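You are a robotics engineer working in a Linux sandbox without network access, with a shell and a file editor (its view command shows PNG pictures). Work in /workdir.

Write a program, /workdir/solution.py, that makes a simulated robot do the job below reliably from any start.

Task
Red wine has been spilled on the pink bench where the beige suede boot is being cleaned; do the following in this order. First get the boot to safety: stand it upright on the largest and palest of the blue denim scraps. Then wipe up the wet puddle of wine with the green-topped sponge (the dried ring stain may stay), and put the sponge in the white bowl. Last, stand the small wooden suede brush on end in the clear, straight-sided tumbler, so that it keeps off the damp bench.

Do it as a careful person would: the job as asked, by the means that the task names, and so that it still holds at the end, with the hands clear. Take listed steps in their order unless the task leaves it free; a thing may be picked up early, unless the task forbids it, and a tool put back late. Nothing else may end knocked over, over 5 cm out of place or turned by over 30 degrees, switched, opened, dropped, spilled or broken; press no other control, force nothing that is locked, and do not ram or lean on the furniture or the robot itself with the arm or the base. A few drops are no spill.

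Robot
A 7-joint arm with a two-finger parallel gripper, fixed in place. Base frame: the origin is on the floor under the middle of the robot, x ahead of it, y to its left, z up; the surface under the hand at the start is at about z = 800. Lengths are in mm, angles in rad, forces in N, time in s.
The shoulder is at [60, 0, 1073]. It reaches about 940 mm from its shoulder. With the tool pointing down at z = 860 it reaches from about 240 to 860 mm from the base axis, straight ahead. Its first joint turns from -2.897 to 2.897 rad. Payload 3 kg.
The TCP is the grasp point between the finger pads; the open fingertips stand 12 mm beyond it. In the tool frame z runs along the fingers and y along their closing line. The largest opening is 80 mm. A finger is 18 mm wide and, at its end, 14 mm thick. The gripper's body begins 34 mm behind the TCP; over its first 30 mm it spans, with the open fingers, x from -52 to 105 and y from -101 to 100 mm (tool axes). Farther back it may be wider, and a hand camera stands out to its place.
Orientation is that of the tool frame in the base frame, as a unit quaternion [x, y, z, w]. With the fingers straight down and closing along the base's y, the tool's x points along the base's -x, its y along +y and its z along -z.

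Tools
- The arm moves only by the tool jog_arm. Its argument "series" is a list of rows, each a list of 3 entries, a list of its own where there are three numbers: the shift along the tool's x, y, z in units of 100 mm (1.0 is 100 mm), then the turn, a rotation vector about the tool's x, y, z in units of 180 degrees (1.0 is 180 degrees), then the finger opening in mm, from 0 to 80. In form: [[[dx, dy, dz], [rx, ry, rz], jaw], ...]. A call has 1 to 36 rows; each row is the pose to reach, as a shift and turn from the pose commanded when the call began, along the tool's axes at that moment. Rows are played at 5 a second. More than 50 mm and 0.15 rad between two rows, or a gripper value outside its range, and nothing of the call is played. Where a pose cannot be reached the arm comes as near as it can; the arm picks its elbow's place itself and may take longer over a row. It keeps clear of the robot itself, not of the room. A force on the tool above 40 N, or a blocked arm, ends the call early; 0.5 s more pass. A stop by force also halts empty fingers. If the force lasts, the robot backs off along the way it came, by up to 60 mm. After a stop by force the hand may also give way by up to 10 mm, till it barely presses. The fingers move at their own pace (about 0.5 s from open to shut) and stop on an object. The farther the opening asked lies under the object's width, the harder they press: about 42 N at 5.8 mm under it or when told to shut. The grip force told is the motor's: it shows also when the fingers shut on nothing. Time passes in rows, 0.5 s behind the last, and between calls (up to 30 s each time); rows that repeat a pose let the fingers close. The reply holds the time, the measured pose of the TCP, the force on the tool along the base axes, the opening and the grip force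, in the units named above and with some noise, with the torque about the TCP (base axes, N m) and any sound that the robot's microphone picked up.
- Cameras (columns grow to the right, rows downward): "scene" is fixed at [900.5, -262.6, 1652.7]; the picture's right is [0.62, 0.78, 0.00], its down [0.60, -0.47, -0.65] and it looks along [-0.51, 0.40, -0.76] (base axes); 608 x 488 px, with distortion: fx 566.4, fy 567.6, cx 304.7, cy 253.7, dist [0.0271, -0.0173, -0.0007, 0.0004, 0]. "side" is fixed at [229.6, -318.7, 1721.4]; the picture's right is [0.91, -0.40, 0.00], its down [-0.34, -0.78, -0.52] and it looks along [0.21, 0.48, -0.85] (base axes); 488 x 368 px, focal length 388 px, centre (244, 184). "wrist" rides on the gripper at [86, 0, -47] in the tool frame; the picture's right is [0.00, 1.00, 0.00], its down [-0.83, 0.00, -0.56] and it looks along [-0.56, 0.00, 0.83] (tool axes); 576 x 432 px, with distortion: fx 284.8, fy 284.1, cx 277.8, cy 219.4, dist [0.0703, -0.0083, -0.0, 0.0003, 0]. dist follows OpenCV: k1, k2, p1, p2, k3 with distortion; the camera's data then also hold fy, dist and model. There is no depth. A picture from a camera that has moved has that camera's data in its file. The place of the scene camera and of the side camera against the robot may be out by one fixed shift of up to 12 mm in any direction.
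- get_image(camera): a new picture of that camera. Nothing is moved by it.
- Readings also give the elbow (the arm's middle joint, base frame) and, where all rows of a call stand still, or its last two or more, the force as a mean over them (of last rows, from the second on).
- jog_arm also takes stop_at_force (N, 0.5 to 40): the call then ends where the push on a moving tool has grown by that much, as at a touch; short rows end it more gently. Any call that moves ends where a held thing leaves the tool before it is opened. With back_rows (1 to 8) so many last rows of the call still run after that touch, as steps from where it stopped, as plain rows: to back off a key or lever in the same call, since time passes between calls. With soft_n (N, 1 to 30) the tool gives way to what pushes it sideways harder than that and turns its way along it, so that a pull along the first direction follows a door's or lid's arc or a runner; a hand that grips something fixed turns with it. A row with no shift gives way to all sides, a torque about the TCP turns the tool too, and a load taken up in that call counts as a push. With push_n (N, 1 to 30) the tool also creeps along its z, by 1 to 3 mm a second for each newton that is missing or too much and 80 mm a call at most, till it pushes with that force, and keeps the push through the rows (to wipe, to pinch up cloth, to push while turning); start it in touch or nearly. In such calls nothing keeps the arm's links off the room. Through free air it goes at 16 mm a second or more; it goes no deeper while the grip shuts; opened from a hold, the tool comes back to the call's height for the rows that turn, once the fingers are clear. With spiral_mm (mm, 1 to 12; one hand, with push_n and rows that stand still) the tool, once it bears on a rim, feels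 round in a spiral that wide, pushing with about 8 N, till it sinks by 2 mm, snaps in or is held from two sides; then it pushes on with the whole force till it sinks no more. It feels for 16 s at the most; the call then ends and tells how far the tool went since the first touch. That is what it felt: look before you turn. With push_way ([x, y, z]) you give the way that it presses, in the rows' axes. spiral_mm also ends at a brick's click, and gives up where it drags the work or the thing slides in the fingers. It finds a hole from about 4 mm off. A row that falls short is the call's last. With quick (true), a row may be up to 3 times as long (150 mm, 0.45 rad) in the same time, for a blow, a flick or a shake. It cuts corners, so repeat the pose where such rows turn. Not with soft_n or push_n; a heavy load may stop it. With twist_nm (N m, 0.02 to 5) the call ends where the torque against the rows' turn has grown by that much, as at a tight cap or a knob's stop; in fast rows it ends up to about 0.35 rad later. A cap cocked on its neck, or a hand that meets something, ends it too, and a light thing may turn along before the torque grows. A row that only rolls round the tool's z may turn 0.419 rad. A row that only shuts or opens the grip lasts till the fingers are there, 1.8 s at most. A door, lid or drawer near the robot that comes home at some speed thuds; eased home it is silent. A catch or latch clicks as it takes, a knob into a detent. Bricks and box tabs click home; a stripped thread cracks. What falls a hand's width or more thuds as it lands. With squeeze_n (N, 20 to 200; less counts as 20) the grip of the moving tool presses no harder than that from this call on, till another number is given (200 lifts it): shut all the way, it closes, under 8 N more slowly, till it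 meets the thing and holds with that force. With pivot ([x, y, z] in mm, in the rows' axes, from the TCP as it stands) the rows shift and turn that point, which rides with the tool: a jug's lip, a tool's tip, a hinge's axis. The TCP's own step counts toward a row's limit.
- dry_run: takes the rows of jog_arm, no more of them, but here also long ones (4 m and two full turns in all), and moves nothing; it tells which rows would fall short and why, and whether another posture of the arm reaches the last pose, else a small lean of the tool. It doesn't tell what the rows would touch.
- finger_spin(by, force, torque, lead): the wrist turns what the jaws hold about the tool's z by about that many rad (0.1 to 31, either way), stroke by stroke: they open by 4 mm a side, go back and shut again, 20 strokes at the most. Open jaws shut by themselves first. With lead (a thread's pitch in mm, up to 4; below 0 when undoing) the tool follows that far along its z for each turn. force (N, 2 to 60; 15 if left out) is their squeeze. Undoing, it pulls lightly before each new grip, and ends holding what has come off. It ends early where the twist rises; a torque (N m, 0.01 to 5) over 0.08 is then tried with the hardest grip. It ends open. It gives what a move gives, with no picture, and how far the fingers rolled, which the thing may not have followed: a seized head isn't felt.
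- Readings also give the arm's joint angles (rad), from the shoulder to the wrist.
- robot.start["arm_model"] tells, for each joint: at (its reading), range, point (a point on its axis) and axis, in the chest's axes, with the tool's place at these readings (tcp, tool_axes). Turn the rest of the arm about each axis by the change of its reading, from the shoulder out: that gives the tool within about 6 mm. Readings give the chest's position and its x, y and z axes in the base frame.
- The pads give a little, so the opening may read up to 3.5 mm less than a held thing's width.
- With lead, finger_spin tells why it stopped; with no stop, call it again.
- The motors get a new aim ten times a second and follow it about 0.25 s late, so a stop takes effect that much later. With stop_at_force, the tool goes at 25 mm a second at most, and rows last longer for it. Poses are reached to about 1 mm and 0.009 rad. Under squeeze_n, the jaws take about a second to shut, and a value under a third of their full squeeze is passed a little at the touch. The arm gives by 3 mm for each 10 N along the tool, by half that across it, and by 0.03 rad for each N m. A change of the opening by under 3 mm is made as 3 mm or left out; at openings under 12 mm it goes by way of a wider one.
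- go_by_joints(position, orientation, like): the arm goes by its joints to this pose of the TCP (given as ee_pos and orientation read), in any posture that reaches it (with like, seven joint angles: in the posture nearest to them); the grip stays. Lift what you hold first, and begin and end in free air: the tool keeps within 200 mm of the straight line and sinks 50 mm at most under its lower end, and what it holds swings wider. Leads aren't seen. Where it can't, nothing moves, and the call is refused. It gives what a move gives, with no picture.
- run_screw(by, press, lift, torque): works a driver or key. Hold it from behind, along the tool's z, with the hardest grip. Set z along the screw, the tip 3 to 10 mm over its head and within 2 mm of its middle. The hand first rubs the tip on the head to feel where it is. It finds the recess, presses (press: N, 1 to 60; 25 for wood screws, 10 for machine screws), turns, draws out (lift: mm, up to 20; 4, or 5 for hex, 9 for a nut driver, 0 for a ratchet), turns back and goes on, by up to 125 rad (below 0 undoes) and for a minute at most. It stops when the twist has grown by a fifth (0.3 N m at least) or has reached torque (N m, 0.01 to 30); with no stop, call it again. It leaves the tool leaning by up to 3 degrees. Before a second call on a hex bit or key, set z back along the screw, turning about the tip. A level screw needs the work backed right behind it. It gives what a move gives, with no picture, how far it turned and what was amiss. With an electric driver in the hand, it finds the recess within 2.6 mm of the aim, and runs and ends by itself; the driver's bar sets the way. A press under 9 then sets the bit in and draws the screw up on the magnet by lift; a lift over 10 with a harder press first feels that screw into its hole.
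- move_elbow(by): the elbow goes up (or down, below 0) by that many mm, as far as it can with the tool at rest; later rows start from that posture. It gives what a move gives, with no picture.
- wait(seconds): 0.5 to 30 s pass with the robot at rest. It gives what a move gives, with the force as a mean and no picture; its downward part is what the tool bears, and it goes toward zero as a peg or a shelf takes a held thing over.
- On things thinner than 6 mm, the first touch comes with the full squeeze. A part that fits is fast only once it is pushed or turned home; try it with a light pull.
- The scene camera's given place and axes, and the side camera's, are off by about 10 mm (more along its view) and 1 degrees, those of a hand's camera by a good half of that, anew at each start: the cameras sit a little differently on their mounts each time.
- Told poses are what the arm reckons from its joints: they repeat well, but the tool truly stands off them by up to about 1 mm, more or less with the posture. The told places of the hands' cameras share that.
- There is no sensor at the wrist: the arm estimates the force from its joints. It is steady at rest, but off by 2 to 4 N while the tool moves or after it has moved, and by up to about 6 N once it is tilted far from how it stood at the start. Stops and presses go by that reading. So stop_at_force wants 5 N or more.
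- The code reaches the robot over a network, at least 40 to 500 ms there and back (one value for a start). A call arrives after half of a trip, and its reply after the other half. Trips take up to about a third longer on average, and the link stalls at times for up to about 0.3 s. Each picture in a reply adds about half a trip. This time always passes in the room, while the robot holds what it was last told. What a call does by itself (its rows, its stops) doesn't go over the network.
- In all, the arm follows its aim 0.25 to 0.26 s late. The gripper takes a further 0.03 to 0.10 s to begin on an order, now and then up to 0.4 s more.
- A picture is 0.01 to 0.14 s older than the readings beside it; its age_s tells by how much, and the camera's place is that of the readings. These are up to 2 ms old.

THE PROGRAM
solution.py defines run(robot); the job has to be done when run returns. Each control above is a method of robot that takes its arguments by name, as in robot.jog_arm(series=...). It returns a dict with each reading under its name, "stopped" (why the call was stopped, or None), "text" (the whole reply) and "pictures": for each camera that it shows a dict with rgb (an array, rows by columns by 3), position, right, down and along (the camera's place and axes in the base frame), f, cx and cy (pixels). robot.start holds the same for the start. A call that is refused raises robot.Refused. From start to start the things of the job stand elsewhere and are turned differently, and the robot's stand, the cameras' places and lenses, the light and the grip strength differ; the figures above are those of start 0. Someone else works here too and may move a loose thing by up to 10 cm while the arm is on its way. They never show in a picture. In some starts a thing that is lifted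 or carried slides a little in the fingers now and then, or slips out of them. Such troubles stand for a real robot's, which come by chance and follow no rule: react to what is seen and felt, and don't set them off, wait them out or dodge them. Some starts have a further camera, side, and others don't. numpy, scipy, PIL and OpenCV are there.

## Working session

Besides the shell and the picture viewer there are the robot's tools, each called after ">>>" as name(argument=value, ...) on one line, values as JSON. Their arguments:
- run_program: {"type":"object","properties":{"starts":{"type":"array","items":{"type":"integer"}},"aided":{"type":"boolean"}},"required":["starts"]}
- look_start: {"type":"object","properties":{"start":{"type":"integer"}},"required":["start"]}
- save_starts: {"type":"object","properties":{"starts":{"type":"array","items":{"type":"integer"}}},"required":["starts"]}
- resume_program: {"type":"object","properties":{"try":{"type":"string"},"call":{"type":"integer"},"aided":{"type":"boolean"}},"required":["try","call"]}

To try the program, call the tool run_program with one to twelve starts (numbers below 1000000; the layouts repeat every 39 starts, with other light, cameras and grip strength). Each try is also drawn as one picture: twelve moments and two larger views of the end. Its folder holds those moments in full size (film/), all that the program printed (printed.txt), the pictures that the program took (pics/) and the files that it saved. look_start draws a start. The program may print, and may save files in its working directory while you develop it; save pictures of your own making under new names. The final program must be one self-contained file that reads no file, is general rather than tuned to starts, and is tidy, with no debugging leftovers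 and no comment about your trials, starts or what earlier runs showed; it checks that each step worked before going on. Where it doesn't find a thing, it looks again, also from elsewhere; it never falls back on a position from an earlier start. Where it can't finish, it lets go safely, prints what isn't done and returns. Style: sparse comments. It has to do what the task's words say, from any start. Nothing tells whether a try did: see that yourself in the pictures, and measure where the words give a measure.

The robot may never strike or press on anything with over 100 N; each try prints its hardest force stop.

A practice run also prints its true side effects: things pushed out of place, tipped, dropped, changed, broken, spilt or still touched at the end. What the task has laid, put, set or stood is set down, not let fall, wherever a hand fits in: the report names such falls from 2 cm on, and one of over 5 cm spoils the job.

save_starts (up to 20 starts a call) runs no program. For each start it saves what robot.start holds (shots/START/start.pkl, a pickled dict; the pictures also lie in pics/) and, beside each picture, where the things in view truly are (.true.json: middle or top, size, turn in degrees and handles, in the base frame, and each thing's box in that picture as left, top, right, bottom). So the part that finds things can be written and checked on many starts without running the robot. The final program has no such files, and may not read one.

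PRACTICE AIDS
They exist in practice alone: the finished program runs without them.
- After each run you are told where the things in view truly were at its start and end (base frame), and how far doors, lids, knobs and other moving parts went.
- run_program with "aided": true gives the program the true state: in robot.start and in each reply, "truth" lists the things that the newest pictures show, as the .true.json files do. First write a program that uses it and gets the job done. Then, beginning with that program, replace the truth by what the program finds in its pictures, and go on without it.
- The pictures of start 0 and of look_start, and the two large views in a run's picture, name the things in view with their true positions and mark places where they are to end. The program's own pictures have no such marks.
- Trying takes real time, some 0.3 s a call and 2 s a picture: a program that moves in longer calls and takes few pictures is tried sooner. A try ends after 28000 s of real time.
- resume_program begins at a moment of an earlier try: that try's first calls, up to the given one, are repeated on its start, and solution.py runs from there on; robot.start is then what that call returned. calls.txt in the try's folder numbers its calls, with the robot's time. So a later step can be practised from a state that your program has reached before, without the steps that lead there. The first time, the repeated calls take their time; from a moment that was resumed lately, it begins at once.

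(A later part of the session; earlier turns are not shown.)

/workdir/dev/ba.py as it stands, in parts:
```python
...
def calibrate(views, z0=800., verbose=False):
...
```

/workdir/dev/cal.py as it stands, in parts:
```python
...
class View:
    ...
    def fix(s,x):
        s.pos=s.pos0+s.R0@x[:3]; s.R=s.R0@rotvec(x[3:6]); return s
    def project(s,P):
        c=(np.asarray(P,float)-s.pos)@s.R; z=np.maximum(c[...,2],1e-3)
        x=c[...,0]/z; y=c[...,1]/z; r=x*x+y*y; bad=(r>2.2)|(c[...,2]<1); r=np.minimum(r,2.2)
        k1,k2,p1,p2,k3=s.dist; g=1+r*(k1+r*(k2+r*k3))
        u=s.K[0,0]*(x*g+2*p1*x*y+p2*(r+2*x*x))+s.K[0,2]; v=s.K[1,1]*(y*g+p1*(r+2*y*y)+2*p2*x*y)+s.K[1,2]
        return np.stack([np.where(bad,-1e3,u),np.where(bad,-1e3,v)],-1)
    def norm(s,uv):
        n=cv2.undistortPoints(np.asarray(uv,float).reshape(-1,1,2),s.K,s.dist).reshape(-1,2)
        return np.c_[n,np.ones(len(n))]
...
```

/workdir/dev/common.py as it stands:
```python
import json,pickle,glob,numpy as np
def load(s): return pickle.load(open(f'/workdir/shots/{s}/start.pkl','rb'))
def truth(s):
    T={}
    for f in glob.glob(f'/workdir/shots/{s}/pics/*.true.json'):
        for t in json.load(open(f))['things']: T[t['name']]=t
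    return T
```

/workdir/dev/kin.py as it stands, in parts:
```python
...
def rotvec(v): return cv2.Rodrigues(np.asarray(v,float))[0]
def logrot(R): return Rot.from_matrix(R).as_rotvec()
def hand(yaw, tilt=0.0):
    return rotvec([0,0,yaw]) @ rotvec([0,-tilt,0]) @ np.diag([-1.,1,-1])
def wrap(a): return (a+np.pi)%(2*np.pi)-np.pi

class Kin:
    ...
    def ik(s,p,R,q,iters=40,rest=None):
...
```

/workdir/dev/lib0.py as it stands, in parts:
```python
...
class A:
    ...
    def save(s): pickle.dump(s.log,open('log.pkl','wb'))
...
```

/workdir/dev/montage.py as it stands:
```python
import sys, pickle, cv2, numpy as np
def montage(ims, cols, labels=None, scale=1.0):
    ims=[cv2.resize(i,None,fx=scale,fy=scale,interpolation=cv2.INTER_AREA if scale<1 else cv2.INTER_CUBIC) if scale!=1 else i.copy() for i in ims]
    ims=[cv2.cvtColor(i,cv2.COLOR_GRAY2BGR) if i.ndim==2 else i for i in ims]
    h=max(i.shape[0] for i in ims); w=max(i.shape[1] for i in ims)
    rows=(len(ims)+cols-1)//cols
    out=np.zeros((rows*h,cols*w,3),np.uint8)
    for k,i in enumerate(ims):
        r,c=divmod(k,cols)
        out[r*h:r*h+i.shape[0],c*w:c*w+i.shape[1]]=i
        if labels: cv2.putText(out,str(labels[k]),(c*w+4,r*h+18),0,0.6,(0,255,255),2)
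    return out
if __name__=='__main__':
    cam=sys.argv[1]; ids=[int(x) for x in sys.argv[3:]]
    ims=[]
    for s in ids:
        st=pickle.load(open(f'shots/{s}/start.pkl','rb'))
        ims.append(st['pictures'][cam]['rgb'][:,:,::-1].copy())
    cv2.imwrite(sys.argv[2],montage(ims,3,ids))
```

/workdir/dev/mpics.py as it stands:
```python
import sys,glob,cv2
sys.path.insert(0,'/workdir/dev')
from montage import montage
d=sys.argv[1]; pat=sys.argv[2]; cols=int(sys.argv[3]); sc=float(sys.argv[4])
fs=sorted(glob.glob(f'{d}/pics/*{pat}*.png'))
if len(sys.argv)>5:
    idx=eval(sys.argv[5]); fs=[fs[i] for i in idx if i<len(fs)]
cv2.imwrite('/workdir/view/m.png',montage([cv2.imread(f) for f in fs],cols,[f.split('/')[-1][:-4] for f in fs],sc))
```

View /workdir/view/m.png

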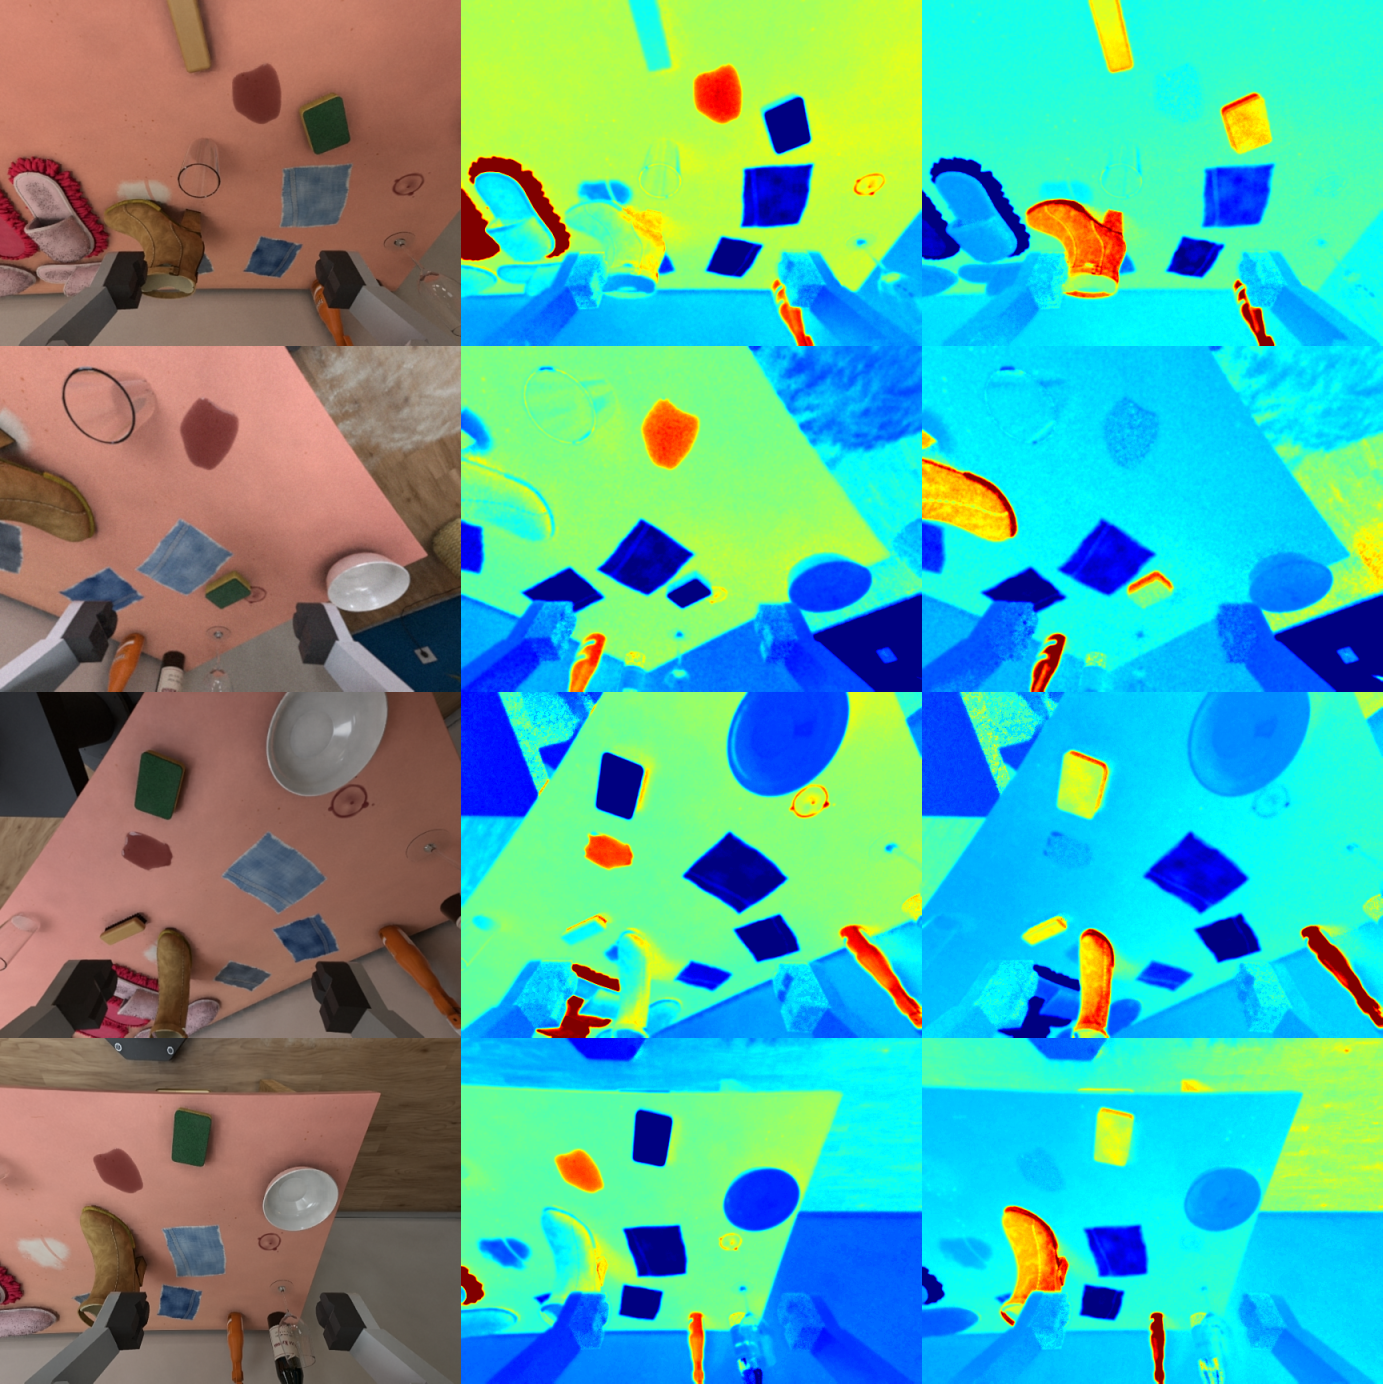

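```bash
cd /workdir/dev; cat > hull.py <<'E'
from ba import *
def feat(rgb):
    f=np.log(cv2.GaussianBlur(rgb,(0,0),0.8).astype(np.float32)+4)
    F=np.stack([f[...,0]-f[...,1],f[...,1]-f[...,2],f.mean(-1)],-1)
    m=(F[...,0]>0.25)&(F[...,0]<0.65)&(F[...,1]>-0.15)&(F[...,1]<0.35)&(F[...,0]-F[...,1]>0.1)&(F[...,2]>4.2)
    return F-np.median(F[m],0)
from scipy import ndimage as ni
sets=[]
for ds in (['003_start0','004_start0'],['004_start9'],['004_start14']):
    L=sum([[p for p in pickle.load(open(f'../runs/{d}/log.pkl','rb')) if p['cam']=='wrist'] for d in ds],[])
    V=[View(p) for p in L]; x=calibrate(V,verbose=True)
    b=[t for p in L for t in (p['truth'] or []) if t['name']=='suede boot'][0]
    sets.append(([v.fix(x) for v in V],b))
xs=np.arange(-130,131,2.);ys=np.arange(-60,61,2.);zs=np.arange(1,200,2.)
G=np.stack(np.meshgrid(xs,ys,zs,indexing='ij'),-1); votes=np.zeros(G.shape[:3])
ims=[]
for V,b in sets:
    R=rotvec([0,0,np.radians(b['yaw'])]); c=np.array([*b['centre'][:2],800]); P=G@R.T+c
    for v in V:
        F=feat(v.rgb); m=(F[...,1]>0.16)|((F[...,0]<-0.15)&(F[...,1]>-0.03))|(F[...,2]<-1.5)
        m=ni.binary_fill_holes(ni.binary_closing(m,iterations=2)); m[310:]=True
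        uv=v.project(P).round().astype(int); ok=(uv[...,0]>=3)&(uv[...,0]<v.w-3)&(uv[...,1]>=3)&(uv[...,1]<v.h-3)
        votes[ok]+=~m[uv[ok][:,1],uv[ok][:,0]]
    if len(V)>10:
        for v in V[1:7]:
            X,Y=np.meshgrid(np.arange(-140,40,.5),np.arange(-60,60,.5)); Q=np.stack([X,Y,X*0+183],-1)@R.T+c
            im=cv2.remap(v.rgb[...,::-1].copy(),v.project(Q).astype(np.float32),None,cv2.INTER_CUBIC)
            for g in range(-140,40,20): cv2.line(im,((g+140)*2,0),((g+140)*2,240),(255,255,0) if g else (0,0,255),1)
            for g in range(-60,60,20): cv2.line(im,(0,(g+60)*2),(360,(g+60)*2),(255,255,0) if g else (0,0,255),1)
            ims.append(im)
H=votes<1; np.save('hull.npy',H)
for k in range(1,100,5):
    s=H[:,:,k]; lab,n=ni.label(s); o=[]
    for i in range(1,n+1):
        a,b=np.nonzero(lab==i)
        if len(a)>20: o.append((xs[a.min()],xs[a.max()],ys[b.min()],ys[b.max()]))
    print(zs[k],[tuple(int(t) for t in q) for q in o])
side=H.sum(1).T[::-1]; top=H.sum(2).T
ims+=[cv2.resize((side*5).astype(np.uint8),None,fx=2.4,fy=2.4),cv2.resize((top*2.5).astype(np.uint8),None,fx=2.4,fy=2.4)]
cv2.imwrite('../view/m.png',montage(ims,4))
E
python3 hull.py
```

```text
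4118 2001 med 0.34 [ 0.54  1.95 -0.14] [ 0.23 -0.12  0.3 ] 1.52
838 432 med 0.36 [ 8.49 -2.96 -5.3 ] [-0.12 -0.18 -0.55] 0.9
599 180 med 0.39 [-1.57  1.8   9.71] [ 0.23 -0.46 -0.83] -0.15
3.0 [(-106, -60, -20, 22), (-54, 118, -44, 48)]
13.0 [(-106, 122, -44, 48)]
23.0 [(-108, 118, -44, 48)]
33.0 [(-110, 112, -42, 46)]
43.0 [(-110, 104, -42, 46)]
53.0 [(-110, 86, -40, 44)]
63.0 [(-114, 72, -40, 44)]
73.0 [(-118, 50, -40, 42)]
83.0 [(-118, 30, -38, 40)]
93.0 [(-120, 18, -36, 40)]
103.0 [(-120, 14, -36, 38)]
113.0 [(-118, 4, -34, 36)]
123.0 [(-116, 2, -34, 36)]
133.0 [(-114, -2, -36, 40)]
143.0 [(-112, -6, -38, 40)]
153.0 [(-110, -6, -42, 42)]
163.0 [(-112, -4, -42, 40)]
173.0 [(-112, -4, -42, 42)]
183.0 [(-112, -2, -42, 42)]
193.0 [(-104, -6, -36, 34)]
```

View /workdir/view/m.png

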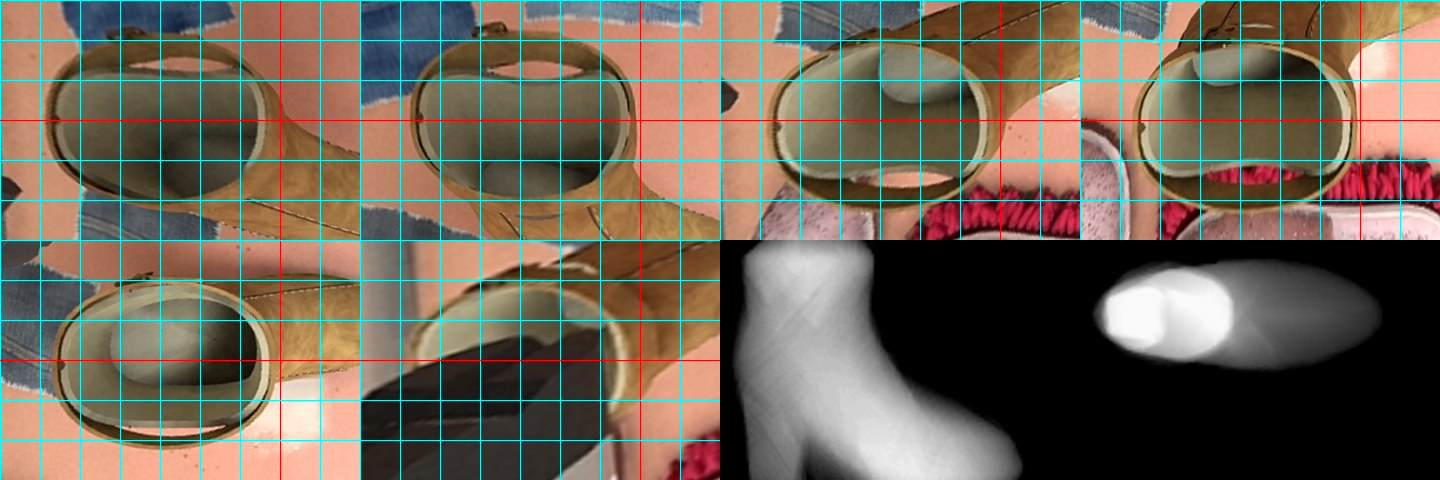

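```bash
cd /workdir; cat dev/kin.py > dev/lib1.py; cat >> dev/lib1.py <<'E'
class A:
    def __init__(s, robot):
        s.r=robot; s.jaw=80.; s.take(robot.start); s.log=[]; s.K=Kin(robot.start); s.f=open('trace.txt','w'); s.T={}
        s.upd(robot.start)
    def upd(s,o):
        for t in o.get('truth') or []: s.T[t['name']]=t
    def say(s,*a): print(*a,file=s.f,flush=True)
    def take(s,o):
        s.o=o; s.p=np.array(o['ee_pos'],float); s.R=Rot.from_quat(o['orientation']).as_matrix(); s.q=np.array(o['joint angles']); return o
    def rep(s,tag,p=None):
        o=s.o; s.say('%5.1f'%o['time_s'],tag,'' if p is None else np.round(p).astype(int),o['ee_pos'],'F',o['force'],'T',o['wrist_torque'],'w',o['grip_width'],o['grasp_force'],o['stopped'] or '',*[f'{k}={v}' for k,v in o.items() if k not in ('stopped','text','time_s','ee_pos','orientation','force','wrist_torque','grip_width','grasp_force','joint angles','elbow','chest position','chest axes','truth','pictures') and not k.startswith('joints allow')])
    def path(s,pts,R=None,step=40,ang=0.12,**kw):
        if R is None: R=s.R
        pts=[s.p]+[np.array(p,float) for p in pts]; P=[]
        w=logrot(s.R.T@R)
        for a,b in zip(pts,pts[1:]):
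            n=int(max(1,np.ceil(np.linalg.norm(b-a)/step),np.ceil(np.linalg.norm(w)/ang/(len(pts)-1))))
            P+=[a+(b-a)*k/n for k in range(1,n+1)]
        rows=[[list(s.R.T@(p-s.p)/100),list(w*(k+1)/len(P)/np.pi),s.jaw] for k,p in enumerate(P)]
        s.take(s.r.jog_arm(series=rows,**kw)); s.rep('go',pts[-1]); return s.o
    def go(s,p,R=None,**kw): return s.path([p],R,**kw)
    def gj(s,p,R):
        p=np.array(p,float); az=np.arctan2(p[1],p[0]-60); yaw=np.arctan2(-R[0,1],R[1,1])
        q,ok=s.K.ik(p,R,[az,-0.2,0,2.0,0,1.4,np.clip(wrap(az-yaw+0.785)-0.785,-3.5,2.0)],rest=lambda q:-0.5*q*np.array([0,0,1,0,0,0,0]))
        s.take(s.r.go_by_joints(position=list(p),orientation=list(Rot.from_matrix(R).as_quat()),like=list(q))); s.rep('gj',p); s.say('     q',s.q,ok)
    def grip(s,jaw,**kw):
        s.jaw=jaw; s.take(s.r.jog_arm(series=[[[0,0,0],[0,0,0],jaw]]*3,**kw)); s.rep('grip %g'%jaw)
    def wait(s,t=0.5): s.take(s.r.wait(seconds=t)); s.rep('wait')
    def pic(s,cam='wrist',tag='',show=None):
        o=s.r.get_image(camera=cam); p=dict(o['pictures'][cam]); p.update(ee=(s.p.copy(),s.R.copy()),truth=o.get('truth'),tag=tag,cam=cam,w=s.o['grip_width'])
        s.log.append(p); s.upd(o)
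        if show: s.say('      truth',s.T.get(show))
    def save(s): pickle.dump(s.log,open('log.pkl','wb'))
E
cat dev/lib1.py > solution.py; cat >> solution.py <<'E'
def run(robot):
    a=A(robot); T=a.T; U=np.array([0,0,1.])
    b=T['suede boot']; yaw=np.radians(b['yaw']); ex=np.array([np.cos(yaw),np.sin(yaw),0])
    g=np.array([*b['centre'][:2],800+168])-7*ex
    R=hand(wrap(yaw+np.pi/2)+np.pi)
    a.gj(g+120*U,R); a.grip(44); a.pic()
    a.go(g+40*U); a.go(g,stop_at_force=8,step=10); a.wait(); a.pic()
    a.grip(0); a.pic(show='suede boot')
    a.go(g+30*U,step=10); a.wait(); a.pic(show='suede boot')
    a.go(g+130*U,step=25); a.wait(); a.pic(show='suede boot'); a.pic('scene')
    d=T['pale denim scrap']; c=np.array(d['own_corners']); e=c[1]-c[0]; dy=np.arctan2(e[1],e[0])
    turn=(dy-yaw+np.pi/2)%np.pi-np.pi/2; R2=rotvec([0,0,turn])@R
    g2=np.array([*d['centre'][:2],g[2]+3])
    a.go(g2+130*U,R2,step=25); a.wait(); a.pic(show='suede boot')
    a.go(g2+15*U,step=25); a.wait(); a.go(g2-8*U,step=3,stop_at_force=6); a.wait(); a.pic(show='suede boot')
    a.grip(44); a.go(a.p+100*U); a.pic(show='suede boot')
    a.grip(80)
    s=T['sponge']; c=np.array(s['corners'])[:,:2]; e=c[2]-c[1]; yaw=np.arctan2(e[1],e[0])
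    g=np.array([*s['centre'][:2],822.]); R=hand(yaw)
    a.gj(g+150*U,R); a.pic(); a.go(g+40*U); a.go(g,step=10); a.wait()
    a.grip(56); a.grip(52); a.grip(48); a.pic(show='sponge')
    a.go(g+120*U); a.wait(); a.pic(show='sponge')
    P=np.array([460,140,822.])
    a.go(P+[-60,0,150],hand(0)); a.pic(tag='puddle')
    a.go(P+[0,70,15],hand(0)); a.wait(); a.go(P+[0,70,-12],step=3,stop_at_force=6); a.wait(); a.pic(show='sponge')
    z=a.p[2]
    a.go([460,120,z],step=10,push_n=6); a.wait(); a.pic(show='sponge')
    a.go(a.p+[-60,0,150]); a.pic(tag='puddle',show='sponge'); a.pic('scene')
    a.save()
E
```

```text
(no output)
```

>>> run_program(starts=[0], aided=true)

```text
start 0: the program ran to its end; ended at 69 s after 53 calls; force stops 0; side effects: sponge is still touched; picture: runs/005_start0/film.png
truly, at the start (base frame, mm): suede boot middle [676.0, -34.0, 894.0], turned -176.0 degrees; pale denim scrap middle [692.0, 303.0, 801.0], its own corners [[605.0, 216.0, 801.0], [791.0, 236.0, 802.0], [778.0, 384.0, 801.0], [592.0, 364.0, 801.0]], 100% lying open; sponge middle [456.0, 326.0, 816.0]; white bowl middle [381.0, 511.0, 831.0], turned 94.0 degrees; suede brush middle [382.0, -128.0, 816.0], turned 126.0 degrees; tumbler middle [349.0, -5.0, 855.0], turned 108.0 degrees
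truly, at the end (base frame, mm): suede boot middle [694.0, 303.0, 895.0], turned -172.0 degrees; pale denim scrap middle [687.0, 303.0, 801.0], its own corners [[601.0, 215.0, 801.0], [786.0, 237.0, 802.0], [771.0, 384.0, 801.0], [586.0, 363.0, 801.0]], 100% lying open; sponge middle [400.0, 120.0, 962.0]; white bowl middle [381.0, 511.0, 831.0], turned 94.0 degrees; suede brush middle [382.0, -128.0, 816.0], turned 126.0 degrees; tumbler middle [349.0, -5.0, 855.0], turned 108.0 degrees
truly, parts that move: small spray bottle trigger turns from 0 (shut) to 20 (open) degrees: -0 at the start, -0 to -0 on the way, -0 at the end
```

```bash
cd /workdir; d=$(ls -d runs/* | tail -1); cut -c1-260 $d/trace.txt; python3 dev/mpics.py $d "" 5 0.6 "range(3,30)"
```

```text
  3.7 gj [ 683  -34 1088] [682.8, -33.9, 1087.3] F [-1.1, 0.0, 3.1] T [-0.02, -0.02, 0.06] w 80.1 0.1 
     q [-0.061  0.22   0.007  1.74   0.002  1.185 -1.696] True
  5.4 grip 44  [682.7, -33.7, 1087.5] F [-1.1, -0.1, 3.2] T [-0.01, -0.02, 0.06] w 43.9 0.0  mean force=[-1.04, -0.07, 3.17]
  7.0 go [ 683  -34 1008] [683.3, -33.7, 1008.9] F [-0.8, 0.8, 4.3] T [-0.09, -0.1, -0.03] w 43.9 0.0 
  9.4 go [683 -34 968] [683.0, -33.7, 967.7] F [-1.7, -0.5, 2.1] T [0.08, -0.06, 0.11] w 43.9 0.1 
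 10.6 wait  [683.0, -33.6, 967.9] F [-1.8, -0.5, 2.1] T [0.1, -0.07, 0.12] w 43.9 0.1  mean force=[-1.76, -0.49, 1.97]
 12.7 grip 0  [683.2, -33.6, 969.7] F [-1.8, -0.5, 7.1] T [-0.1, 0.41, 0.06] w 16.6 42.2  mean force=[-2.27, -0.51, 5.36]
      truth {'name': 'suede boot', 'centre': [678.0, -34.0, 896.0], 'size': [240.0, 89.0, 189.0], 'yaw': -175.0, 'tilt': 1, 'foot_top_z': [799.0, 993.0]}
 14.5 go [683 -34 998] [681.8, -33.5, 995.4] F [0.0, -1.4, -1.0] T [0.19, 0.04, 0.08] w 15.9 41.9 
 15.8 wait  [682.0, -33.5, 995.5] F [-0.1, -1.4, -0.7] T [0.18, 0.03, 0.08] w 15.9 41.9  mean force=[-0.02, -1.44, -0.65]
      truth {'name': 'suede boot', 'centre': [681.0, -34.0, 921.0], 'size': [240.0, 89.0, 189.0], 'yaw': -175.0, 'tilt': 4, 'foot_top_z': [819.0, 1024.0]}
 18.0 go [ 683  -34 1098] [682.5, -33.6, 1098.3] F [-0.8, 0.1, -0.8] T [-0.02, 0.04, 0.13] w 15.9 41.9 
 19.2 wait  [682.7, -33.5, 1098.2] F [-0.9, 0.1, -0.6] T [-0.02, 0.03, 0.13] w 15.9 41.7  mean force=[-0.97, 0.13, -0.57]
      truth {'name': 'suede boot', 'centre': [681.0, -34.0, 1024.0], 'size': [240.0, 89.0, 189.0], 'yaw': -175.0, 'tilt': 4, 'foot_top_z': [921.0, 1127.0]}
 23.6 go [ 692  303 1101] [692.9, 302.8, 1099.8] F [-0.9, -1.2, -0.3] T [0.02, 0.04, 0.13] w 15.9 42.5 
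 24.9 wait  [692.4, 303.2, 1100.0] F [-0.9, -0.9, 0.0] T [-0.01, 0.05, -0.02] w 15.9 41.9  mean force=[-0.9, -0.88, 0.02]
      truth {'name': 'suede boot', 'centre': [692.0, 303.0, 1025.0], 'size': [240.0, 89.0, 189.0], 'yaw': -172.0, 'tilt': 5, 'foot_top_z': [921.0, 1130.0]}
 27.1 go [692 303 986] [691.6, 302.9, 986.7] F [-1.3, -1.8, 0.7] T [0.29, 0.06, 0.07] w 15.9 42.0 
 28.3 wait  [691.5, 302.6, 986.0] F [-0.5, -1.7, 0.6] T [0.22, 0.06, 0.04] w 15.9 41.8  mean force=[-0.5, -1.74, 0.54]
 30.4 go [692 303 963] [692.0, 303.0, 975.0] F [0.8, -1.7, 2.6] T [0.03, 0.34, 0.12] w 15.9 41.7 stopped in row 7: the force on the tool changed by as much as was asked; the commanded pose now lies on the row's line, as far along as the tool got stopped in row
 31.7 wait  [692.1, 303.0, 975.2] F [0.7, -1.2, 1.2] T [0.07, 0.26, 0.1] w 15.9 42.2  mean force=[0.73, -1.24, 1.3]
      truth {'name': 'suede boot', 'centre': [691.0, 302.0, 901.0], 'size': [240.0, 89.0, 189.0], 'yaw': -172.0, 'tilt': 5, 'foot_top_z': [797.0, 1005.0]}
 33.7 grip 44  [691.2, 303.3, 975.1] F [0.5, -1.2, 3.6] T [0.12, 0.19, 0.1] w 43.7 0.1  mean force=[0.58, -1.17, 3.19]
 35.1 go [ 691  303 1075] [691.0, 303.6, 1074.2] F [0.3, -0.1, 0.2] T [0.11, 0.16, 0.04] w 43.7 0.2 
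      truth {'name': 'suede boot', 'centre': [694.0, 303.0, 895.0], 'size': [240.0, 89.0, 189.0], 'yaw': -172.0, 'tilt': 0, 'foot_top_z': [800.0, 990.0]}
 37.1 grip 80  [691.3, 303.9, 1074.9] F [-0.2, -0.7, 1.2] T [0.11, 0.16, -0.04] w 79.8 0.0  mean force=[-0.19, -0.73, 1.22]
 41.2 gj [456 326 972] [456.2, 326.2, 971.8] F [0.6, -0.6, 3.8] T [-0.04, 0.14, 0.04] w 79.8 0.0 
     q [ 0.572  0.03   0.119  2.311 -0.005  0.799  1.154] True
 43.0 go [456 326 862] [456.2, 326.0, 861.8] F [-0.2, -1.5, 3.8] T [0.07, -0.01, 0.05] w 79.8 0.1 
 44.6 go [456 326 822] [455.5, 325.7, 821.9] F [-0.9, -0.1, 4.0] T [-0.09, 0.09, 0.16] w 79.8 0.0 
 45.9 wait  [455.4, 325.6, 822.1] F [-0.9, -0.2, 4.2] T [-0.09, 0.09, 0.16] w 79.8 0.1  mean force=[-0.96, -0.29, 4.14]
 47.5 grip 56  [455.4, 325.6, 822.2] F [-1.0, -0.8, 4.1] T [-0.02, 0.05, 0.15] w 56.7 3.5  mean force=[-0.99, -0.7, 4.18]
 48.5 grip 52  [455.4, 325.6, 822.3] F [-1.1, -0.7, 4.3] T [-0.02, 0.04, 0.16] w 49.9 5.3 stopped in row 2: the held thing left the tool; the commanded pose is now the measured one mean force=[-1.02, -0.81, 4.32] stopped in row 2=the held thing left the tool; 
 49.3 grip 48  [455.4, 325.7, 822.6] F [-1.0, -0.7, 4.1] T [-0.03, 0.05, 0.16] w 49.4 4.4 stopped in row 2: the held thing left the tool; the commanded pose is now the measured one mean force=[-1.02, -0.76, 4.18] stopped in row 2=the held thing left the tool; 
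      truth {'name': 'sponge', 'centre': [456.0, 326.0, 816.0], 'corners': [[430.0, 373.0, 803.0], [403.0, 318.0, 803.0], [481.0, 279.0, 803.0], [509.0, 333.0, 803.0]], 'top_z': 833.0}
 51.1 go [456 326 942] [456.0, 326.5, 942.7] F [-1.5, -1.2, 2.7] T [0.13, -0.09, 0.03] w 47.8 5.3 
 52.4 wait  [456.0, 326.7, 942.2] F [-1.6, -1.2, 2.9] T [0.14, -0.08, 0.02] w 47.8 5.0  mean force=[-1.58, -1.25, 2.88]
      truth {'name': 'sponge', 'centre': [456.0, 326.0, 936.0], 'corners': [[431.0, 373.0, 922.0], [403.0, 319.0, 922.0], [482.0, 279.0, 923.0], [509.0, 334.0, 923.0]], 'top_z': 952.0}
 54.6 go [400 140 972] [399.9, 139.7, 971.8] F [0.3, -1.5, 1.7] T [0.19, 0.14, 0.05] w 47.8 5.8 
 56.9 go [460 210 837] [460.2, 208.5, 836.3] F [-0.8, -0.5, 3.1] T [0.04, -0.05, -0.05] w 47.8 5.5 
 58.2 wait  [460.2, 208.4, 836.3] F [-0.8, 0.4, 3.8] T [-0.07, 0.05, 0.04] w 47.8 5.0  mean force=[-0.81, 0.38, 3.76]
 60.5 go [460 210 810] [460.3, 209.1, 820.3] F [-3.1, -1.3, 3.0] T [0.11, -0.26, -0.03] w 47.8 5.6 stopped in row 8: the force on the tool changed by as much as was asked; the commanded pose now lies on the row's line, as far along as the tool got stopped in r
 61.8 wait  [460.3, 209.1, 820.2] F [-3.0, -1.2, 3.4] T [0.13, -0.25, 0.01] w 47.8 5.5  mean force=[-3.01, -1.24, 3.44]
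      truth {'name': 'sponge', 'centre': [461.0, 209.0, 816.0], 'corners': [[505.0, 240.0, 829.0], [417.0, 240.0, 829.0], [417.0, 179.0, 803.0], [505.0, 179.0, 803.0]], 'top_z': 832.0}
 64.8 go [460 120 820] [459.6, 120.3, 819.9] F [-2.0, 1.9, 4.8] T [0.07, -0.12, -0.02] w 47.8 5.6 
 66.1 wait  [459.6, 120.4, 819.8] F [-2.1, 2.2, 4.9] T [0.05, -0.13, -0.02] w 47.8 6.3  mean force=[-2.05, 2.17, 5.0]
      truth {'name': 'sponge', 'centre': [460.0, 121.0, 816.0], 'corners': [[504.0, 151.0, 803.0], [416.0, 151.0, 804.0], [417.0, 90.0, 829.0], [504.0, 90.0, 829.0]], 'top_z': 832.0}
 68.2 go [400 120 970] [399.2, 119.9, 968.8] F [0.2, -1.2, -0.1] T [0.09, 0.13, -0.04] w 47.8 5.5 
      truth {'name': 'sponge', 'centre': [400.0, 120.0, 962.0], 'corners': [[444.0, 150.0, 975.0], [356.0, 150.0, 975.0], [356.0, 89.0, 949.0], [444.0, 89.0, 949.0]], 'top_z': 979.0}
```

View /workdir/view/m.png

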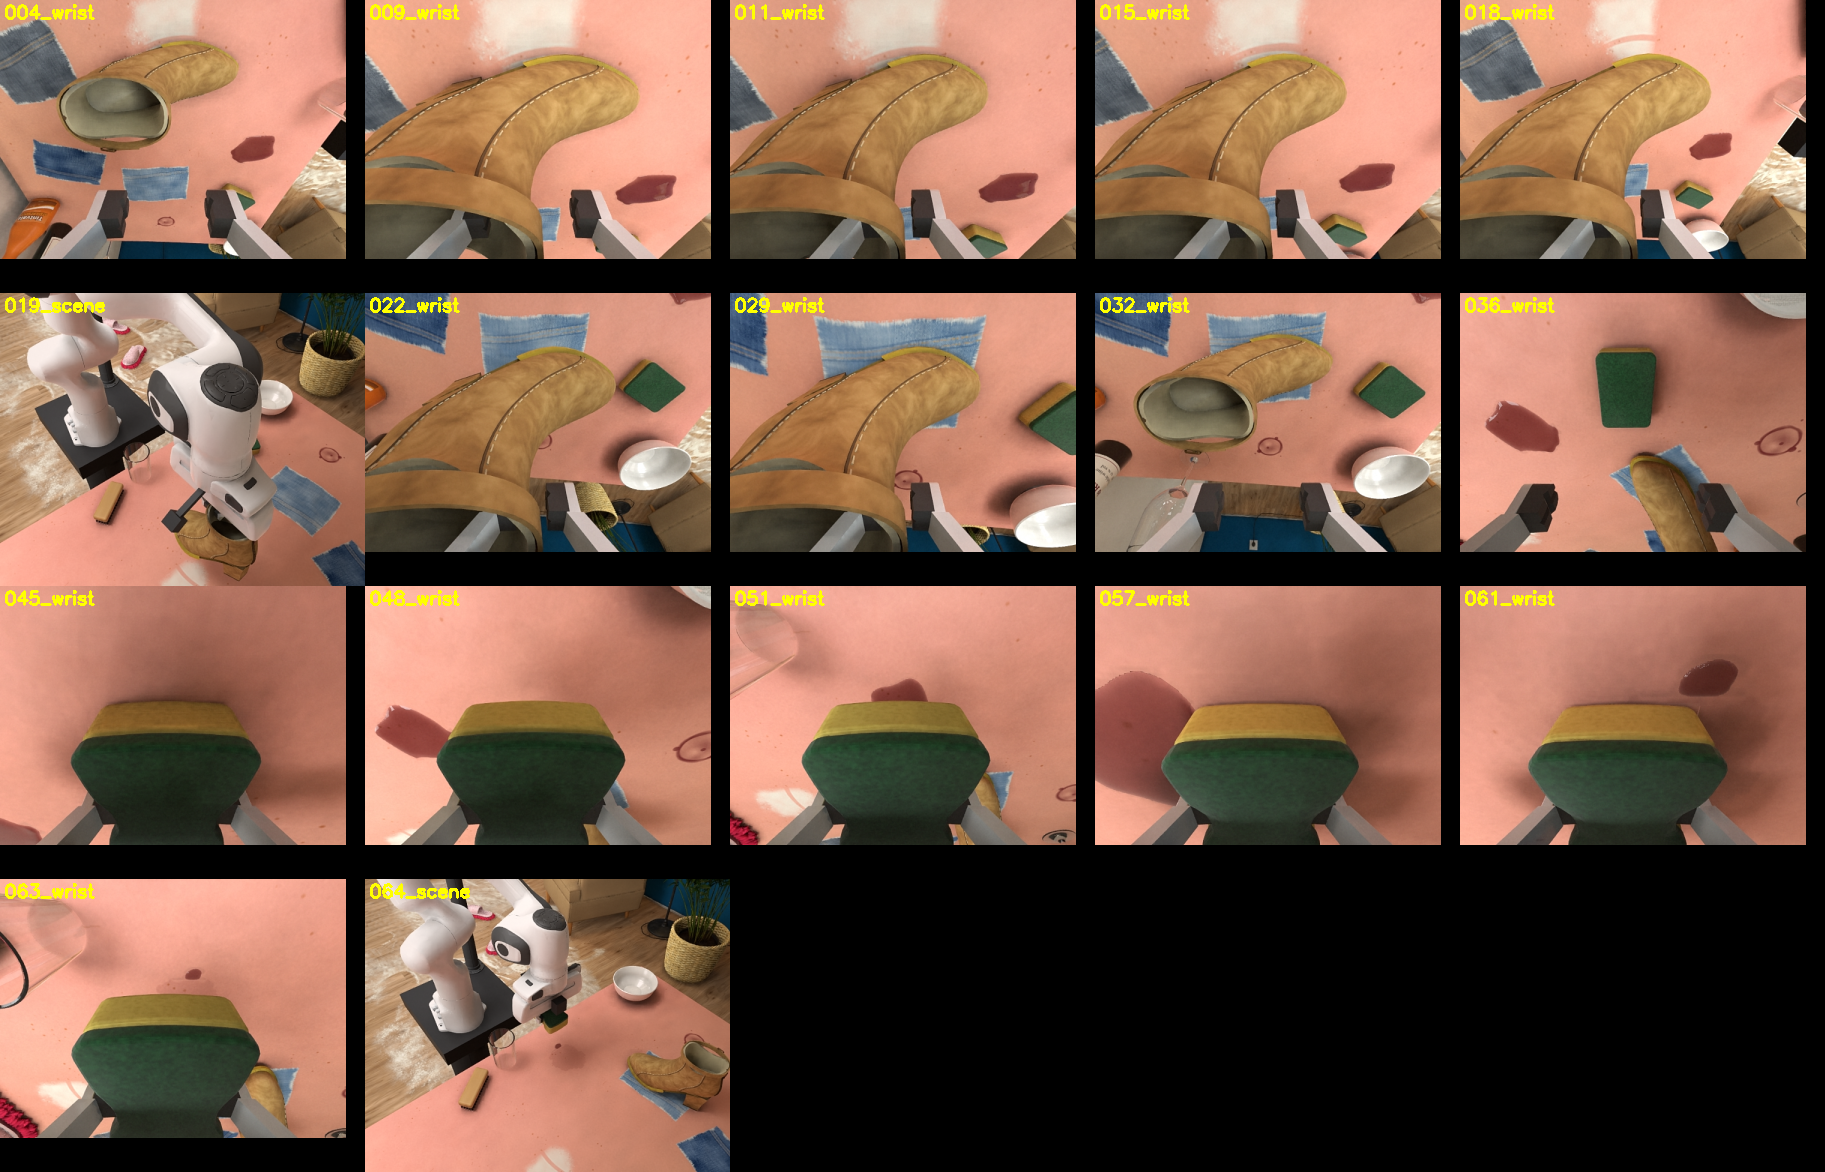

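```bash
cd /workdir; cat dev/lib1.py | sed "s/s.K=Kin(robot.start)/s.K=Kin(ARM)/" > solution.py; python3 - >> solution.py <<'E'
import sys; sys.path.insert(0,'dev')
from common import *
s=load(0); print('ARM=',{k:s[k] for k in ('arm_model','chest position')})
E
cat >> solution.py <<'E'
def run(robot):
    a=A(robot); T=a.T; U=np.array([0,0,1.]); a.jaw=48; print(robot.start.keys()); a.pic('scene')
    a.go([480,130,930],hand(0,-0.5)); a.pic(tag='puddle')
    a.go([440,200,840],hand(0)); a.wait()
    for z in (824,822,820,818,816,814):
        a.go([440,200,z]); a.wait()
    a.pic(show='sponge')
    a.go([440,200,818]); a.go([440,90,818],step=10); a.wait(); a.pic(show='sponge')
    a.go([480,90,818],step=10); a.go([480,200,818],step=10); a.wait(); a.pic(show='sponge')
    a.go([480,200,930]); a.go([480,130,930],hand(0,-0.5)); a.pic(tag='puddle'); a.pic('scene')
    b=np.array([381,511,0.])
    a.go([430,300,980],hand(0.5)); a.go(b+950*U,hand(0.9)); a.pic(); a.go(b+860*U); a.wait()
    a.go(b+822*U,step=3,stop_at_force=6); a.wait(); a.pic(show='sponge')
    a.grip(66); a.pic(show='sponge'); a.go(b+980*U); a.pic(show='sponge'); a.grip(60)
    yaw=np.radians(126-180); ex=np.array([np.cos(yaw),np.sin(yaw),0]); th=np.radians(42)
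    g=np.array([382,-128,824.])-48*ex; R=hand(yaw,th)
    a.go([450,200,1100],hand(0)); 
    ex=-ex; yaw+=np.pi; g=np.array([382,-128,824.])-48*ex; R=hand(yaw,th)
    a.gj(g+150*U-60*ex,R); a.pic(); a.go(g-60*R[:,2]); a.pic(); a.go(g,step=10,stop_at_force=8); a.wait(); a.pic(show='suede brush'); a.pic('scene')
    a.grip(0); a.pic(show='suede brush'); a.go(g-30*ex+40*U); a.go(g+250*U); a.wait(); a.pic(show='suede brush')
    R2=hand(np.radians(40),th-np.pi/2); t=np.array([349,-5,0.]); 
    a.gj(t+1080*U,R2); a.pic(show='suede brush'); a.pic('scene'); a.pic('side')
    a.save()
E
```

```text
(no output)
```

>>> resume_program(try="runs/005_start0", call=53, aided=true)

```text
start 0: the program ran to its end; ended at 153 s after 62 calls; force stops 0; side effects: suede brush is still touched; picture: runs/006_start0/film.png
truly, at the start (base frame, mm): suede boot middle [676.0, -34.0, 894.0], turned -176.0 degrees; pale denim scrap middle [692.0, 303.0, 801.0], its own corners [[605.0, 216.0, 801.0], [791.0, 236.0, 802.0], [778.0, 384.0, 801.0], [592.0, 364.0, 801.0]], 100% lying open; sponge middle [456.0, 326.0, 816.0]; white bowl middle [381.0, 511.0, 831.0], turned 94.0 degrees; suede brush middle [382.0, -128.0, 816.0], turned 126.0 degrees; tumbler middle [349.0, -5.0, 855.0], turned 108.0 degrees
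truly, at the end (base frame, mm): suede boot middle [694.0, 303.0, 895.0], turned -172.0 degrees; pale denim scrap middle [687.0, 303.0, 801.0], its own corners [[601.0, 215.0, 801.0], [786.0, 237.0, 802.0], [771.0, 384.0, 801.0], [586.0, 363.0, 801.0]], 100% lying open; sponge middle [381.0, 512.0, 833.0]; white bowl middle [381.0, 511.0, 831.0], turned 95.0 degrees; suede brush middle [341.0, -12.0, 1029.0], turned 39.0 degrees; tumbler middle [349.0, -5.0, 855.0], turned 108.0 degrees
truly, parts that move: small spray bottle trigger turns from 0 (shut) to 20 (open) degrees: -0 at the start, -0 to -0 on the way, -0 at the end
dict_keys(['stopped', 'text', 'time_s', 'ee_pos', 'orientation', 'force', 'wrist_torque', 'grip_width', 'grasp_force', 'joint angles', 'elbow', 'chest position', 'chest axes', 'taken', 'truth', 'pictures', 'arm_model'])
```

```bash
cd /workdir; d=$(ls -d runs/* | tail -1); echo $d; cut -c1-200 $d/trace.txt | sed 's/mean force.*//'; ls $d/pics | grep png | tr '\n' ' '; python3 dev/mpics.py $d "" 5 0.6 "range(-20,0)"
```

```text
runs/006_start0
 71.3 go [480 130 930] [480.2, 129.9, 930.8] F [-2.5, -1.0, 4.2] T [0.04, -0.35, 0.04] w 47.8 5.3 
 73.5 go [440 200 840] [440.9, 200.5, 839.7] F [-0.4, -0.9, 3.1] T [0.01, -0.13, 0.14] w 47.8 5.5 
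 74.8 wait  [440.7, 200.4, 839.6] F [-0.6, -0.7, 3.2] T [-0.02, -0.15, 0.2] w 47.8 5.5  
 75.8 go [440 200 824] [439.5, 199.3, 823.5] F [-1.7, 2.4, 3.8] T [-0.34, -0.15, 0.08] w 47.8 4.8 
 77.0 wait  [439.7, 199.2, 823.9] F [-1.8, 2.2, 3.7] T [-0.32, -0.16, 0.08] w 47.8 6.1  
 78.0 go [440 200 822] [440.1, 200.9, 822.5] F [-1.2, 1.4, 3.4] T [-0.1, -0.07, 0.08] w 47.8 5.5 
 79.3 wait  [440.1, 200.7, 822.5] F [-1.1, 1.6, 3.3] T [-0.12, -0.06, 0.08] w 47.8 5.7  
 80.3 go [440 200 820] [439.8, 199.9, 820.8] F [-0.4, 1.5, 5.4] T [-0.02, -0.01, 0.06] w 47.8 5.8 
 81.5 wait  [439.9, 200.0, 820.4] F [-0.3, 1.2, 5.7] T [-0.04, 0.05, 0.08] w 47.8 5.7  
 82.5 go [440 200 818] [440.1, 200.3, 819.2] F [-1.2, 0.1, 8.1] T [-0.07, 0.0, 0.14] w 47.8 6.2 
 83.8 wait  [440.1, 200.3, 819.2] F [-1.1, 0.1, 8.0] T [-0.07, 0.01, 0.14] w 47.8 6.1  
 84.8 go [440 200 816] [440.1, 200.2, 817.4] F [-1.4, -0.2, 11.5] T [-0.01, 0.02, 0.03] w 48.1 6.1 
 86.2 wait  [440.1, 200.2, 817.3] F [-1.2, -0.1, 11.4] T [-0.02, 0.03, 0.03] w 48.1 6.2  
 87.7 go [440 200 814] [440.1, 199.4, 813.5] F [-0.1, 0.3, 9.3] T [0.04, 0.04, 0.01] w 47.6 5.5 
 88.9 wait  [440.1, 199.4, 813.5] F [-0.3, 0.3, 9.2] T [0.03, 0.04, 0.01] w 47.3 5.7  
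      truth {'name': 'sponge', 'centre': [441.0, 200.0, 816.0], 'corners': [[485.0, 230.0, 803.0], [396.0, 230.0, 803.0], [397.0, 169.0, 817.0], [484.0, 169.0, 819.0]], 'top_z': 833.0}
 90.3 go [440 200 818] [439.5, 199.6, 816.2] F [0.1, -0.5, 4.2] T [0.06, 0.01, 0.05] w 47.3 5.7 
 93.3 go [440  90 818] [440.1, 90.1, 817.3] F [-0.3, 0.5, 3.8] T [0.11, -0.11, 0.05] w 47.3 5.9 
 94.5 wait  [440.1, 90.2, 817.6] F [-0.6, 0.6, 3.2] T [0.1, -0.14, 0.07] w 47.3 5.9  
      truth {'name': 'sponge', 'centre': [441.0, 91.0, 816.0], 'corners': [[484.0, 121.0, 817.0], [397.0, 121.0, 803.0], [397.0, 60.0, 829.0], [485.0, 60.0, 829.0]], 'top_z': 833.0}
 96.5 go [480  90 818] [480.0, 90.3, 817.5] F [-1.6, -1.6, 4.9] T [0.24, -0.01, 0.12] w 47.3 6.4 
 99.5 go [480 200 818] [479.6, 200.2, 818.3] F [0.8, -0.6, 3.1] T [0.0, 0.22, 0.05] w 47.3 5.4 
100.8 wait  [479.8, 200.0, 818.3] F [0.9, -0.4, 2.9] T [-0.01, 0.21, 0.06] w 47.3 6.0  
      truth {'name': 'sponge', 'centre': [480.0, 200.0, 816.0], 'corners': [[524.0, 231.0, 829.0], [436.0, 231.0, 829.0], [437.0, 169.0, 829.0], [524.0, 169.0, 829.0]], 'top_z': 833.0}
102.7 go [480 200 930] [480.1, 199.8, 929.9] F [-1.0, -1.3, 1.1] T [0.13, 0.0, 0.03] w 47.3 5.5 
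104.4 go [480 130 930] [480.6, 130.2, 930.6] F [-2.5, -0.2, 3.2] T [-0.08, -0.34, 0.05] w 47.3 5.4 
108.0 go [430 300 980] [430.2, 300.4, 978.9] F [-1.3, -0.2, 1.9] T [0.04, -0.2, 0.05] w 47.3 5.8 
110.0 go [381 511 950] [380.8, 511.2, 949.3] F [-1.0, 0.6, 1.8] T [-0.09, -0.15, 0.03] w 47.3 5.8 
111.8 go [381 511 860] [382.4, 510.5, 860.6] F [-0.6, 0.5, 2.6] T [-0.1, 0.04, 0.01] w 47.3 6.1 
113.0 wait  [382.2, 510.3, 860.6] F [-0.5, 0.5, 2.5] T [-0.11, 0.05, -0.04] w 47.3 5.5  
116.6 go [381 511 822] [381.3, 511.6, 827.1] F [-1.2, -0.4, 2.9] T [0.03, -0.04, 0.12] w 47.3 5.6 stopped in row 13: the force on the tool changed by as much as was asked; the commanded pose now lies 
117.9 wait  [381.4, 511.7, 827.4] F [-1.3, -0.5, 2.9] T [0.02, -0.05, 0.12] w 47.3 5.4  
      truth {'name': 'sponge', 'centre': [382.0, 512.0, 829.0], 'corners': [[385.0, 565.0, 821.0], [330.0, 496.0, 819.0], [378.0, 459.0, 819.0], [433.0, 527.0, 821.0]], 'top_z': 848.0}
119.9 grip 66  [380.7, 511.3, 828.9] F [-1.7, -0.8, 5.2] T [-0.12, -0.15, -0.02] w 66.3 0.1  
      truth {'name': 'sponge', 'centre': [381.0, 512.0, 833.0], 'corners': [[385.0, 566.0, 822.0], [330.0, 496.0, 820.0], [377.0, 458.0, 845.0], [432.0, 529.0, 821.0]], 'top_z': 850.0}
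122.6 go [381 511 980] [381.2, 511.5, 977.8] F [-0.9, 0.7, 2.9] T [-0.14, 0.0, 0.06] w 66.3 0.0 
      truth {'name': 'sponge', 'centre': [381.0, 512.0, 833.0], 'corners': [[385.0, 566.0, 822.0], [330.0, 496.0, 820.0], [377.0, 458.0, 845.0], [432.0, 529.0, 821.0]], 'top_z': 850.0}
124.4 grip 60  [381.2, 511.5, 977.7] F [-0.9, 0.6, 3.0] T [-0.13, -0.01, 0.05] w 60.3 0.0  
127.0 go [ 450  200 1100] [449.8, 200.5, 1100.3] F [-0.7, -0.7, 2.3] T [0.05, -0.06, 0.05] w 60.3 0.1 
132.5 gj [ 445 -215  974] [445.3, -215.0, 974.1] F [-0.1, -1.7, 3.4] T [-0.08, -0.03, 0.05] w 60.3 0.0 
     q [-0.576  0.232 -0.038  2.018  0.225  1.6   -2.89 ] True
134.3 go [ 434 -199  869] [434.9, -199.7, 868.2] F [-0.5, -2.1, 2.3] T [-0.05, 0.0, -0.15] w 60.3 0.2 
138.1 go [ 410 -167  824] [412.1, -168.7, 827.2] F [-1.6, -0.5, 4.9] T [-0.2, -0.26, -0.16] w 60.3 0.0 stopped in row 7: the force on the tool changed by as much as was asked; the commanded pose now l
139.4 wait  [412.1, -168.9, 827.3] F [-1.5, -0.6, 4.8] T [-0.2, -0.25, -0.16] w 60.3 0.2  
      truth {'name': 'suede brush', 'centre': [382.0, -128.0, 816.0], 'size': [120.0, 40.0, 33.0], 'yaw': 126.0, 'tilt': 0, 'foot_top_z': [800.0, 833.0]}
141.7 grip 0  [412.1, -168.8, 827.3] F [-1.5, -0.6, 4.9] T [-0.16, -0.22, -0.18] w 40.0 41.4  
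      truth {'name': 'suede brush', 'centre': [383.0, -127.0, 817.0], 'size': [120.0, 40.0, 33.0], 'yaw': 126.0, 'tilt': 0, 'foot_top_z': [800.0, 833.0]}
143.3 go [ 428 -191  864] [427.0, -191.8, 863.8] F [-2.9, 0.0, 0.8] T [-0.25, -0.32, -0.13] w 40.0 41.9 
145.3 go [ 410 -167 1074] [410.4, -166.9, 1074.0] F [-0.7, -0.9, 1.4] T [-0.18, -0.18, -0.06] w 40.0 42.0 
146.5 wait  [410.6, -167.1, 1074.3] F [-1.1, -0.5, 1.9] T [-0.21, -0.19, -0.01] w 40.0 42.1  
      truth {'name': 'suede brush', 'centre': [381.0, -126.0, 1063.0], 'size': [120.0, 40.0, 33.0], 'yaw': 126.0, 'tilt': 0, 'foot_top_z': [1047.0, 1080.0]}
151.3 gj [ 349   -5 1080] [349.5, -4.9, 1079.3] F [-2.3, -0.4, 0.0] T [-0.14, -0.01, 0.11] w 40.0 42.4 
     q [ 0.222 -0.316  0.021  2.412 -0.34   1.813 -0.41 ] True
      truth {'name': 'suede brush', 'centre': [341.0, -12.0, 1029.0], 'size': [120.0, 40.0, 33.0], 'yaw': 36.0, 'tilt': 90, 'foot_top_z': [969.0, 1089.0]}
065_scene.png 066_scene.png 068_wrist.png 086_wrist.png 091_wrist.png 096_wrist.png 099_wrist.png 100_scene.png 103_wrist.png 110_wrist.png 112_wrist.png 114_wrist.png 120_wrist.png 122_wrist.png 125_wrist.png 127_scene.png 129_wrist.png 133_wrist.png 136_wrist.png 137_scene.png 138_side.png 
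```

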